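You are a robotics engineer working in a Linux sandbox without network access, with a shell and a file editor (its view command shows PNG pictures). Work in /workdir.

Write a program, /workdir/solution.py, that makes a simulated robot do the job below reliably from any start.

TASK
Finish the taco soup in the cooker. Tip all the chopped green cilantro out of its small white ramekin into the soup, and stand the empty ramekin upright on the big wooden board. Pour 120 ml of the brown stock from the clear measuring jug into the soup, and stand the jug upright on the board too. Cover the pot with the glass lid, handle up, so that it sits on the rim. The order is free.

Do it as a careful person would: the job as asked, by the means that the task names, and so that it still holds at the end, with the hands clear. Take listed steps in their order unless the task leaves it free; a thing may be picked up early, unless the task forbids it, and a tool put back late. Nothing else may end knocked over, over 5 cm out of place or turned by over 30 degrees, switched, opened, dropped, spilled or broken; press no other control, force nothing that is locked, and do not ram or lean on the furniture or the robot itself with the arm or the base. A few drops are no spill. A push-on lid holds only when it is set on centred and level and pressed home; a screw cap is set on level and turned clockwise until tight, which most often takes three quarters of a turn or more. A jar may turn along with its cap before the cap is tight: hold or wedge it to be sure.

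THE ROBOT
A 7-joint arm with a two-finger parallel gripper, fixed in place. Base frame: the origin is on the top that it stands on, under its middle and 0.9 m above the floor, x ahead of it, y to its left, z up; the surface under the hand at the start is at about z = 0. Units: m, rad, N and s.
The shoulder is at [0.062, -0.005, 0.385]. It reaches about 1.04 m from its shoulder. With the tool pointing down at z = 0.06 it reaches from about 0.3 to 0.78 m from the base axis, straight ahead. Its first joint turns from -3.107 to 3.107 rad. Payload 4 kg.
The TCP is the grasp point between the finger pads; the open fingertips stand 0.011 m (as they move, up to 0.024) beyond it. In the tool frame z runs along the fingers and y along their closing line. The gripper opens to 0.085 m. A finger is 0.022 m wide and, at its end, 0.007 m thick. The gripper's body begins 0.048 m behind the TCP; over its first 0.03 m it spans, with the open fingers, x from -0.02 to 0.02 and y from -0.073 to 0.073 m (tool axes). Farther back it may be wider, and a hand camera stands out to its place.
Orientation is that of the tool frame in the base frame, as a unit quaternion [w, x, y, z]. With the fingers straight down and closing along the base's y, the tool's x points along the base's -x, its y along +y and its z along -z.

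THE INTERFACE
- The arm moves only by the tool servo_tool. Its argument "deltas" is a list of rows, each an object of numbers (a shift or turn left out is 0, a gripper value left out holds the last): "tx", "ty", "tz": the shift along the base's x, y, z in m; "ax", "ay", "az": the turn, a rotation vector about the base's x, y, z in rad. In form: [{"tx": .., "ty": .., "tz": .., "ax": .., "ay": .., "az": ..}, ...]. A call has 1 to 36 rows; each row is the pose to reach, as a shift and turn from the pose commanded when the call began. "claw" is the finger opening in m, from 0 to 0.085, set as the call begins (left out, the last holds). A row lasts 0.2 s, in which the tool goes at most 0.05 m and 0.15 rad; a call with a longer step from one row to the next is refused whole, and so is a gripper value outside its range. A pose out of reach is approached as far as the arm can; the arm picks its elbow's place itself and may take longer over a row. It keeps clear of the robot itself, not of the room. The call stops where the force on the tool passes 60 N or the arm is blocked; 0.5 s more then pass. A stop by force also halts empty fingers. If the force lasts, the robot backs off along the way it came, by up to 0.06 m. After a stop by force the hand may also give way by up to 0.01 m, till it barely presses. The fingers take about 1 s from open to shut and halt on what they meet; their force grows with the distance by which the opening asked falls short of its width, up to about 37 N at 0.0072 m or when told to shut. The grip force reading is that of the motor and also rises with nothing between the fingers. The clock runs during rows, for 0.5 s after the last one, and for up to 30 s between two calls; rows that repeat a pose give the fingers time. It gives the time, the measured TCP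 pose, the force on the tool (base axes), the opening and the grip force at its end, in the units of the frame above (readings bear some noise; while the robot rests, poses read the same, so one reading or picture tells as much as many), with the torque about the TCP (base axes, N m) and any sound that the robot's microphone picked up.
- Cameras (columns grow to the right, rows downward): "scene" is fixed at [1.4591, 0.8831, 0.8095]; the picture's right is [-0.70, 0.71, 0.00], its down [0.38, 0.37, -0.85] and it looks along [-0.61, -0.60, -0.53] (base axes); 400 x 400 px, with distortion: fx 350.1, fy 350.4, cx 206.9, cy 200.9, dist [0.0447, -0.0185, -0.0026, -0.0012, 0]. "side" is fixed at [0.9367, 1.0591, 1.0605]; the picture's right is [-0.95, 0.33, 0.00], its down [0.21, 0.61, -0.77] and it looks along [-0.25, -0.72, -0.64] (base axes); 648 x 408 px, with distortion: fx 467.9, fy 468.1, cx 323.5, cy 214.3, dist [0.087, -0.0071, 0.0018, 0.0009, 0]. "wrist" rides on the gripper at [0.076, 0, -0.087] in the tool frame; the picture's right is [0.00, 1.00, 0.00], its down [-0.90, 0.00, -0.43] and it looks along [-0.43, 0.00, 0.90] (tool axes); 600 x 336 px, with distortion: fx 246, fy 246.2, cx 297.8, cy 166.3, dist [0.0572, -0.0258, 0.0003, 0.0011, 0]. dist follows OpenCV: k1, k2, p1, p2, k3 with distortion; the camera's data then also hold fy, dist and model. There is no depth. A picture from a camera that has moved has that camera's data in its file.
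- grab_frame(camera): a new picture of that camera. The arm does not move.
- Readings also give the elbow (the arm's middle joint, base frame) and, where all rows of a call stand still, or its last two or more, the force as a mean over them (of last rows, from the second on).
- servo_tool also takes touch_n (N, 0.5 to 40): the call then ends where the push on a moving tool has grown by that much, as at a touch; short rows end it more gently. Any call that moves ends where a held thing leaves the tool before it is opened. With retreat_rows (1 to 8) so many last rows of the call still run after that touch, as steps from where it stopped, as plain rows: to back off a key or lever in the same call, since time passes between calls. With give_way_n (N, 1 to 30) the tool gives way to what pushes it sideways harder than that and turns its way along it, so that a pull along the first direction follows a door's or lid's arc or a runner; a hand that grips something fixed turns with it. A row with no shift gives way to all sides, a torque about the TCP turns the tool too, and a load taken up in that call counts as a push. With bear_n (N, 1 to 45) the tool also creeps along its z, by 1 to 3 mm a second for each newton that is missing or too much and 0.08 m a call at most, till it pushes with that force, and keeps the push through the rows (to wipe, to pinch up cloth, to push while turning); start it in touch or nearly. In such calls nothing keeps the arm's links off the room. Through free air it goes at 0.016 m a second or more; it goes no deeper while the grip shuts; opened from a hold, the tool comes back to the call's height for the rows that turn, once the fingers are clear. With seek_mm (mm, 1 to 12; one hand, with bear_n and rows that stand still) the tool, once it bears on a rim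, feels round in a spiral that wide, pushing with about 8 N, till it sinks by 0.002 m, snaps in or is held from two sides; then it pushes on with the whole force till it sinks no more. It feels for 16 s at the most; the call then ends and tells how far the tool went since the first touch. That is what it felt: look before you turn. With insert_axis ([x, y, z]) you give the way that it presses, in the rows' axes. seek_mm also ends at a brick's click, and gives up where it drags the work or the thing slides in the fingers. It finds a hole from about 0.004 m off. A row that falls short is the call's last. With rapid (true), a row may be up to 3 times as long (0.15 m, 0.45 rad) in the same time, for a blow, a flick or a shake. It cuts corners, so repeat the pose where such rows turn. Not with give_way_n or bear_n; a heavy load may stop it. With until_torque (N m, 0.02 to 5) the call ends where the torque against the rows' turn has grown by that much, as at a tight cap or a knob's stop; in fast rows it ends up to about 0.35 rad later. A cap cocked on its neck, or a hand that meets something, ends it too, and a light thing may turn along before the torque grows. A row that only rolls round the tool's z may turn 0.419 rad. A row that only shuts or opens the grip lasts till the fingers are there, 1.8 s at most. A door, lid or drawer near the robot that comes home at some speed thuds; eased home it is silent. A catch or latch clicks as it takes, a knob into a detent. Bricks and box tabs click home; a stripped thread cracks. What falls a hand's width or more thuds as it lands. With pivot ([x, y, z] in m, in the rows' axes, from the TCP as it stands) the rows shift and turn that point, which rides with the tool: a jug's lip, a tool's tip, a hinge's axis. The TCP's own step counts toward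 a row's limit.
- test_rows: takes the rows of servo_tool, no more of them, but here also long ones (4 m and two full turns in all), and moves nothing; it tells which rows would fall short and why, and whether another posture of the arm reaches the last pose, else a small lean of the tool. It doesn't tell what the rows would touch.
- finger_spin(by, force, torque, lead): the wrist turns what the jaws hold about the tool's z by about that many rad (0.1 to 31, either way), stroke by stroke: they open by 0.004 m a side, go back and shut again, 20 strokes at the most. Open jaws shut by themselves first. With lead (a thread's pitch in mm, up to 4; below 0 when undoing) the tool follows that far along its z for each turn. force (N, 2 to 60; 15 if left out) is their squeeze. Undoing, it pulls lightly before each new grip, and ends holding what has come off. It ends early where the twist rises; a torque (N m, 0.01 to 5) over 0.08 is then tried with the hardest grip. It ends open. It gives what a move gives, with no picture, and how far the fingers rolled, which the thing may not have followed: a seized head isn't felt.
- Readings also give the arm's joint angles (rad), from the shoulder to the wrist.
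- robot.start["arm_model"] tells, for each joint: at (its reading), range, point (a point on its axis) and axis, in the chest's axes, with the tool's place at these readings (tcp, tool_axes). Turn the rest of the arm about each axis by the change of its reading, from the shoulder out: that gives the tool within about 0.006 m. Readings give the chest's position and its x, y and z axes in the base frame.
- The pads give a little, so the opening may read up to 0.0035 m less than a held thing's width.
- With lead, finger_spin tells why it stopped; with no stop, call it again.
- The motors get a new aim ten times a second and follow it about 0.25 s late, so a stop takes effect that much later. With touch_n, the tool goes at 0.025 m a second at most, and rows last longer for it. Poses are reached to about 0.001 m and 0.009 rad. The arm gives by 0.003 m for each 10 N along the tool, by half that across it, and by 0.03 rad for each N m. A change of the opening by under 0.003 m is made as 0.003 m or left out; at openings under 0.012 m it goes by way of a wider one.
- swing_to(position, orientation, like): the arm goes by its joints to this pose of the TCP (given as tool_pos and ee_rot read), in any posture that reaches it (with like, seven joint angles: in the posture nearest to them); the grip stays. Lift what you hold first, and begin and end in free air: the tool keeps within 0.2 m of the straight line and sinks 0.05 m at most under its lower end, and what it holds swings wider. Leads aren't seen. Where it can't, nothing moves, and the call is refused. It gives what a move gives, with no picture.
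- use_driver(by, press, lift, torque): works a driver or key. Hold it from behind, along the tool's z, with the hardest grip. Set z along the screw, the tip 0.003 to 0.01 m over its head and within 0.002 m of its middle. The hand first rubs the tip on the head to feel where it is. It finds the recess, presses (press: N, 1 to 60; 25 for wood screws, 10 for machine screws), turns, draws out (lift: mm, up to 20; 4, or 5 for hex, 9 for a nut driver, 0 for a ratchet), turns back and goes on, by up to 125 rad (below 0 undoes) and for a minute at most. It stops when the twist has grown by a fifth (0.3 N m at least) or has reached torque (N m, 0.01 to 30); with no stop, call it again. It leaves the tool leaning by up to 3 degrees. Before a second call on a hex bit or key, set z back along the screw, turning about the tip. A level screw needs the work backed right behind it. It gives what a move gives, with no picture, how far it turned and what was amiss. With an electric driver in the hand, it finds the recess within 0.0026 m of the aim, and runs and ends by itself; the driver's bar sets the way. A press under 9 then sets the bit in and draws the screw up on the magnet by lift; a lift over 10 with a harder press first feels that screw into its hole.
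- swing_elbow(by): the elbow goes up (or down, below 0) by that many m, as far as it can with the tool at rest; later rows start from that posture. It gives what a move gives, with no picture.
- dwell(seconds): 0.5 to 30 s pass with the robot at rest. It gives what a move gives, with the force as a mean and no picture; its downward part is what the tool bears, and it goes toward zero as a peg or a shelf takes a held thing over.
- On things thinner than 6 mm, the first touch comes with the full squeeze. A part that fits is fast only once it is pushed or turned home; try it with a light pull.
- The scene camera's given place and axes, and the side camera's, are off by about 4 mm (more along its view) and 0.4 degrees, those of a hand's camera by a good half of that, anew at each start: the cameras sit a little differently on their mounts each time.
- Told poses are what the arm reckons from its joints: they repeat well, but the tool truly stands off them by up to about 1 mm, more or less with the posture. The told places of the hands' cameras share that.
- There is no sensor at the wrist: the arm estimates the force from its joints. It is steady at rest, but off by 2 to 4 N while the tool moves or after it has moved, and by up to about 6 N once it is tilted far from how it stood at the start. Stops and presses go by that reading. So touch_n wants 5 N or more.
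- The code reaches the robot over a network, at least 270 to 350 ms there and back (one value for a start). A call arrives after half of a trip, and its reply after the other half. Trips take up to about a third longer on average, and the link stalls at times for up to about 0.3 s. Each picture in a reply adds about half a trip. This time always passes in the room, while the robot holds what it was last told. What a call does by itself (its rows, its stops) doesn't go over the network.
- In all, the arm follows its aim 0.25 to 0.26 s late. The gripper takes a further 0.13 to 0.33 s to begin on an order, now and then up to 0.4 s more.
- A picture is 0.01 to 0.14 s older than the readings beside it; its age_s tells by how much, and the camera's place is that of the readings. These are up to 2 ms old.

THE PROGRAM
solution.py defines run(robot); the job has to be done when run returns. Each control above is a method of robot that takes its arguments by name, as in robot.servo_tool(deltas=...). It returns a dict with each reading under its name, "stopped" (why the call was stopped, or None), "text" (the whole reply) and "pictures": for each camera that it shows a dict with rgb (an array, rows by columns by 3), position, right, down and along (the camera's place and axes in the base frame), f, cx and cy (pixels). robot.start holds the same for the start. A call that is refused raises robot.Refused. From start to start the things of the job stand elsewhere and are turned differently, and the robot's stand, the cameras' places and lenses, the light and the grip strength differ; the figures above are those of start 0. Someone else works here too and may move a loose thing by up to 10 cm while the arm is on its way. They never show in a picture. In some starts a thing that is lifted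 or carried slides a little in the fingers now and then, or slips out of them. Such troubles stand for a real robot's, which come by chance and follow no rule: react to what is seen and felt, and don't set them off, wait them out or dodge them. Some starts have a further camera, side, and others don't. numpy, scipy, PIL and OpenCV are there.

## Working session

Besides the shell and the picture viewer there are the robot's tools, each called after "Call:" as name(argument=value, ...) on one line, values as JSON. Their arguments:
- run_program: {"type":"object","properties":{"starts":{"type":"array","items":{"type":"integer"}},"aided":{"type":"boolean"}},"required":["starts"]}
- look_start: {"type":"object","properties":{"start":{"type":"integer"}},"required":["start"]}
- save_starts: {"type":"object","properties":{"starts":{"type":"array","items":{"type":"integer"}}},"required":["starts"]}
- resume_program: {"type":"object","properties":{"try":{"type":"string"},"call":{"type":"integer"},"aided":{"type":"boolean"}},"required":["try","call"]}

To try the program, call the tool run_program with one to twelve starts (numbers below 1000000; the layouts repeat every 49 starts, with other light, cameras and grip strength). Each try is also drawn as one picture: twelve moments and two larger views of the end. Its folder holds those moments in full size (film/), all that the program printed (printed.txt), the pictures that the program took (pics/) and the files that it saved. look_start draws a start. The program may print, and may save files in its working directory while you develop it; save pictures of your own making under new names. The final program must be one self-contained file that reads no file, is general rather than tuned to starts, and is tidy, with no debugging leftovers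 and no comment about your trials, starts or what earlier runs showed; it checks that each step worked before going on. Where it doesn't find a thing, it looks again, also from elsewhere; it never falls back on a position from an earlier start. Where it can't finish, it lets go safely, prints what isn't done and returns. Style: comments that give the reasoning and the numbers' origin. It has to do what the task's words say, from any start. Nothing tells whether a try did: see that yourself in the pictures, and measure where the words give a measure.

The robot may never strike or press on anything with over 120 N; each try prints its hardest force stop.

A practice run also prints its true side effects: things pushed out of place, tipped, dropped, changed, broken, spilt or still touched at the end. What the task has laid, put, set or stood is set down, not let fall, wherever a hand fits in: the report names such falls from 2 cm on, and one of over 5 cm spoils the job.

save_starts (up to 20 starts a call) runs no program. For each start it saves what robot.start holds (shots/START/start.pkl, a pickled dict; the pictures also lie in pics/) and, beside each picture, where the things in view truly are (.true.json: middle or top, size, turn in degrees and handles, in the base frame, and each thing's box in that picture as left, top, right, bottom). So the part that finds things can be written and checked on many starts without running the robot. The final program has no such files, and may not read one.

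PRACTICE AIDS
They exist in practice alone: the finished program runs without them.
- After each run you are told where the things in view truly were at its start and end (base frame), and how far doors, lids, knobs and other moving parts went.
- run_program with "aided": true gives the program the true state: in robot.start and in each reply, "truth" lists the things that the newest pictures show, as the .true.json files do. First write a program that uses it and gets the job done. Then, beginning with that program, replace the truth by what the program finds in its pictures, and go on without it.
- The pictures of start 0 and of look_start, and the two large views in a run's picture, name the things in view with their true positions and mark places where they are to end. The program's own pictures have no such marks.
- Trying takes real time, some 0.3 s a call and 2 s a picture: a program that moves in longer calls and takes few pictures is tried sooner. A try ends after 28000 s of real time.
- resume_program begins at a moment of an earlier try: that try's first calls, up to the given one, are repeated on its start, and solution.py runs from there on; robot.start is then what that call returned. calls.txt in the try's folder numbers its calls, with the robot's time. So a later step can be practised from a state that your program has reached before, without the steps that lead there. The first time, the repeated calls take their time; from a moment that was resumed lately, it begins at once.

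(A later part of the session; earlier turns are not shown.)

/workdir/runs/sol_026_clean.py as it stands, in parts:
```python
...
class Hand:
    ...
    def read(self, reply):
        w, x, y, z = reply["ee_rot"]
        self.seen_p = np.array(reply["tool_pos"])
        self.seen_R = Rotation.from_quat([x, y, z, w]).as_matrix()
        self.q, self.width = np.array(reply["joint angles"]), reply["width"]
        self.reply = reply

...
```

```bash
cd /workdir && cmp solution.py runs/sol_026_clean.py && echo identical && python3 -c "import ast;ast.parse(open('solution.py').read());print('parses')" && wc -l solution.py && grep -nE "open\(|pickle|imwrite|\.save\(|truth" solution.py | head
```

```text
identical
parses
1569 solution.py
```

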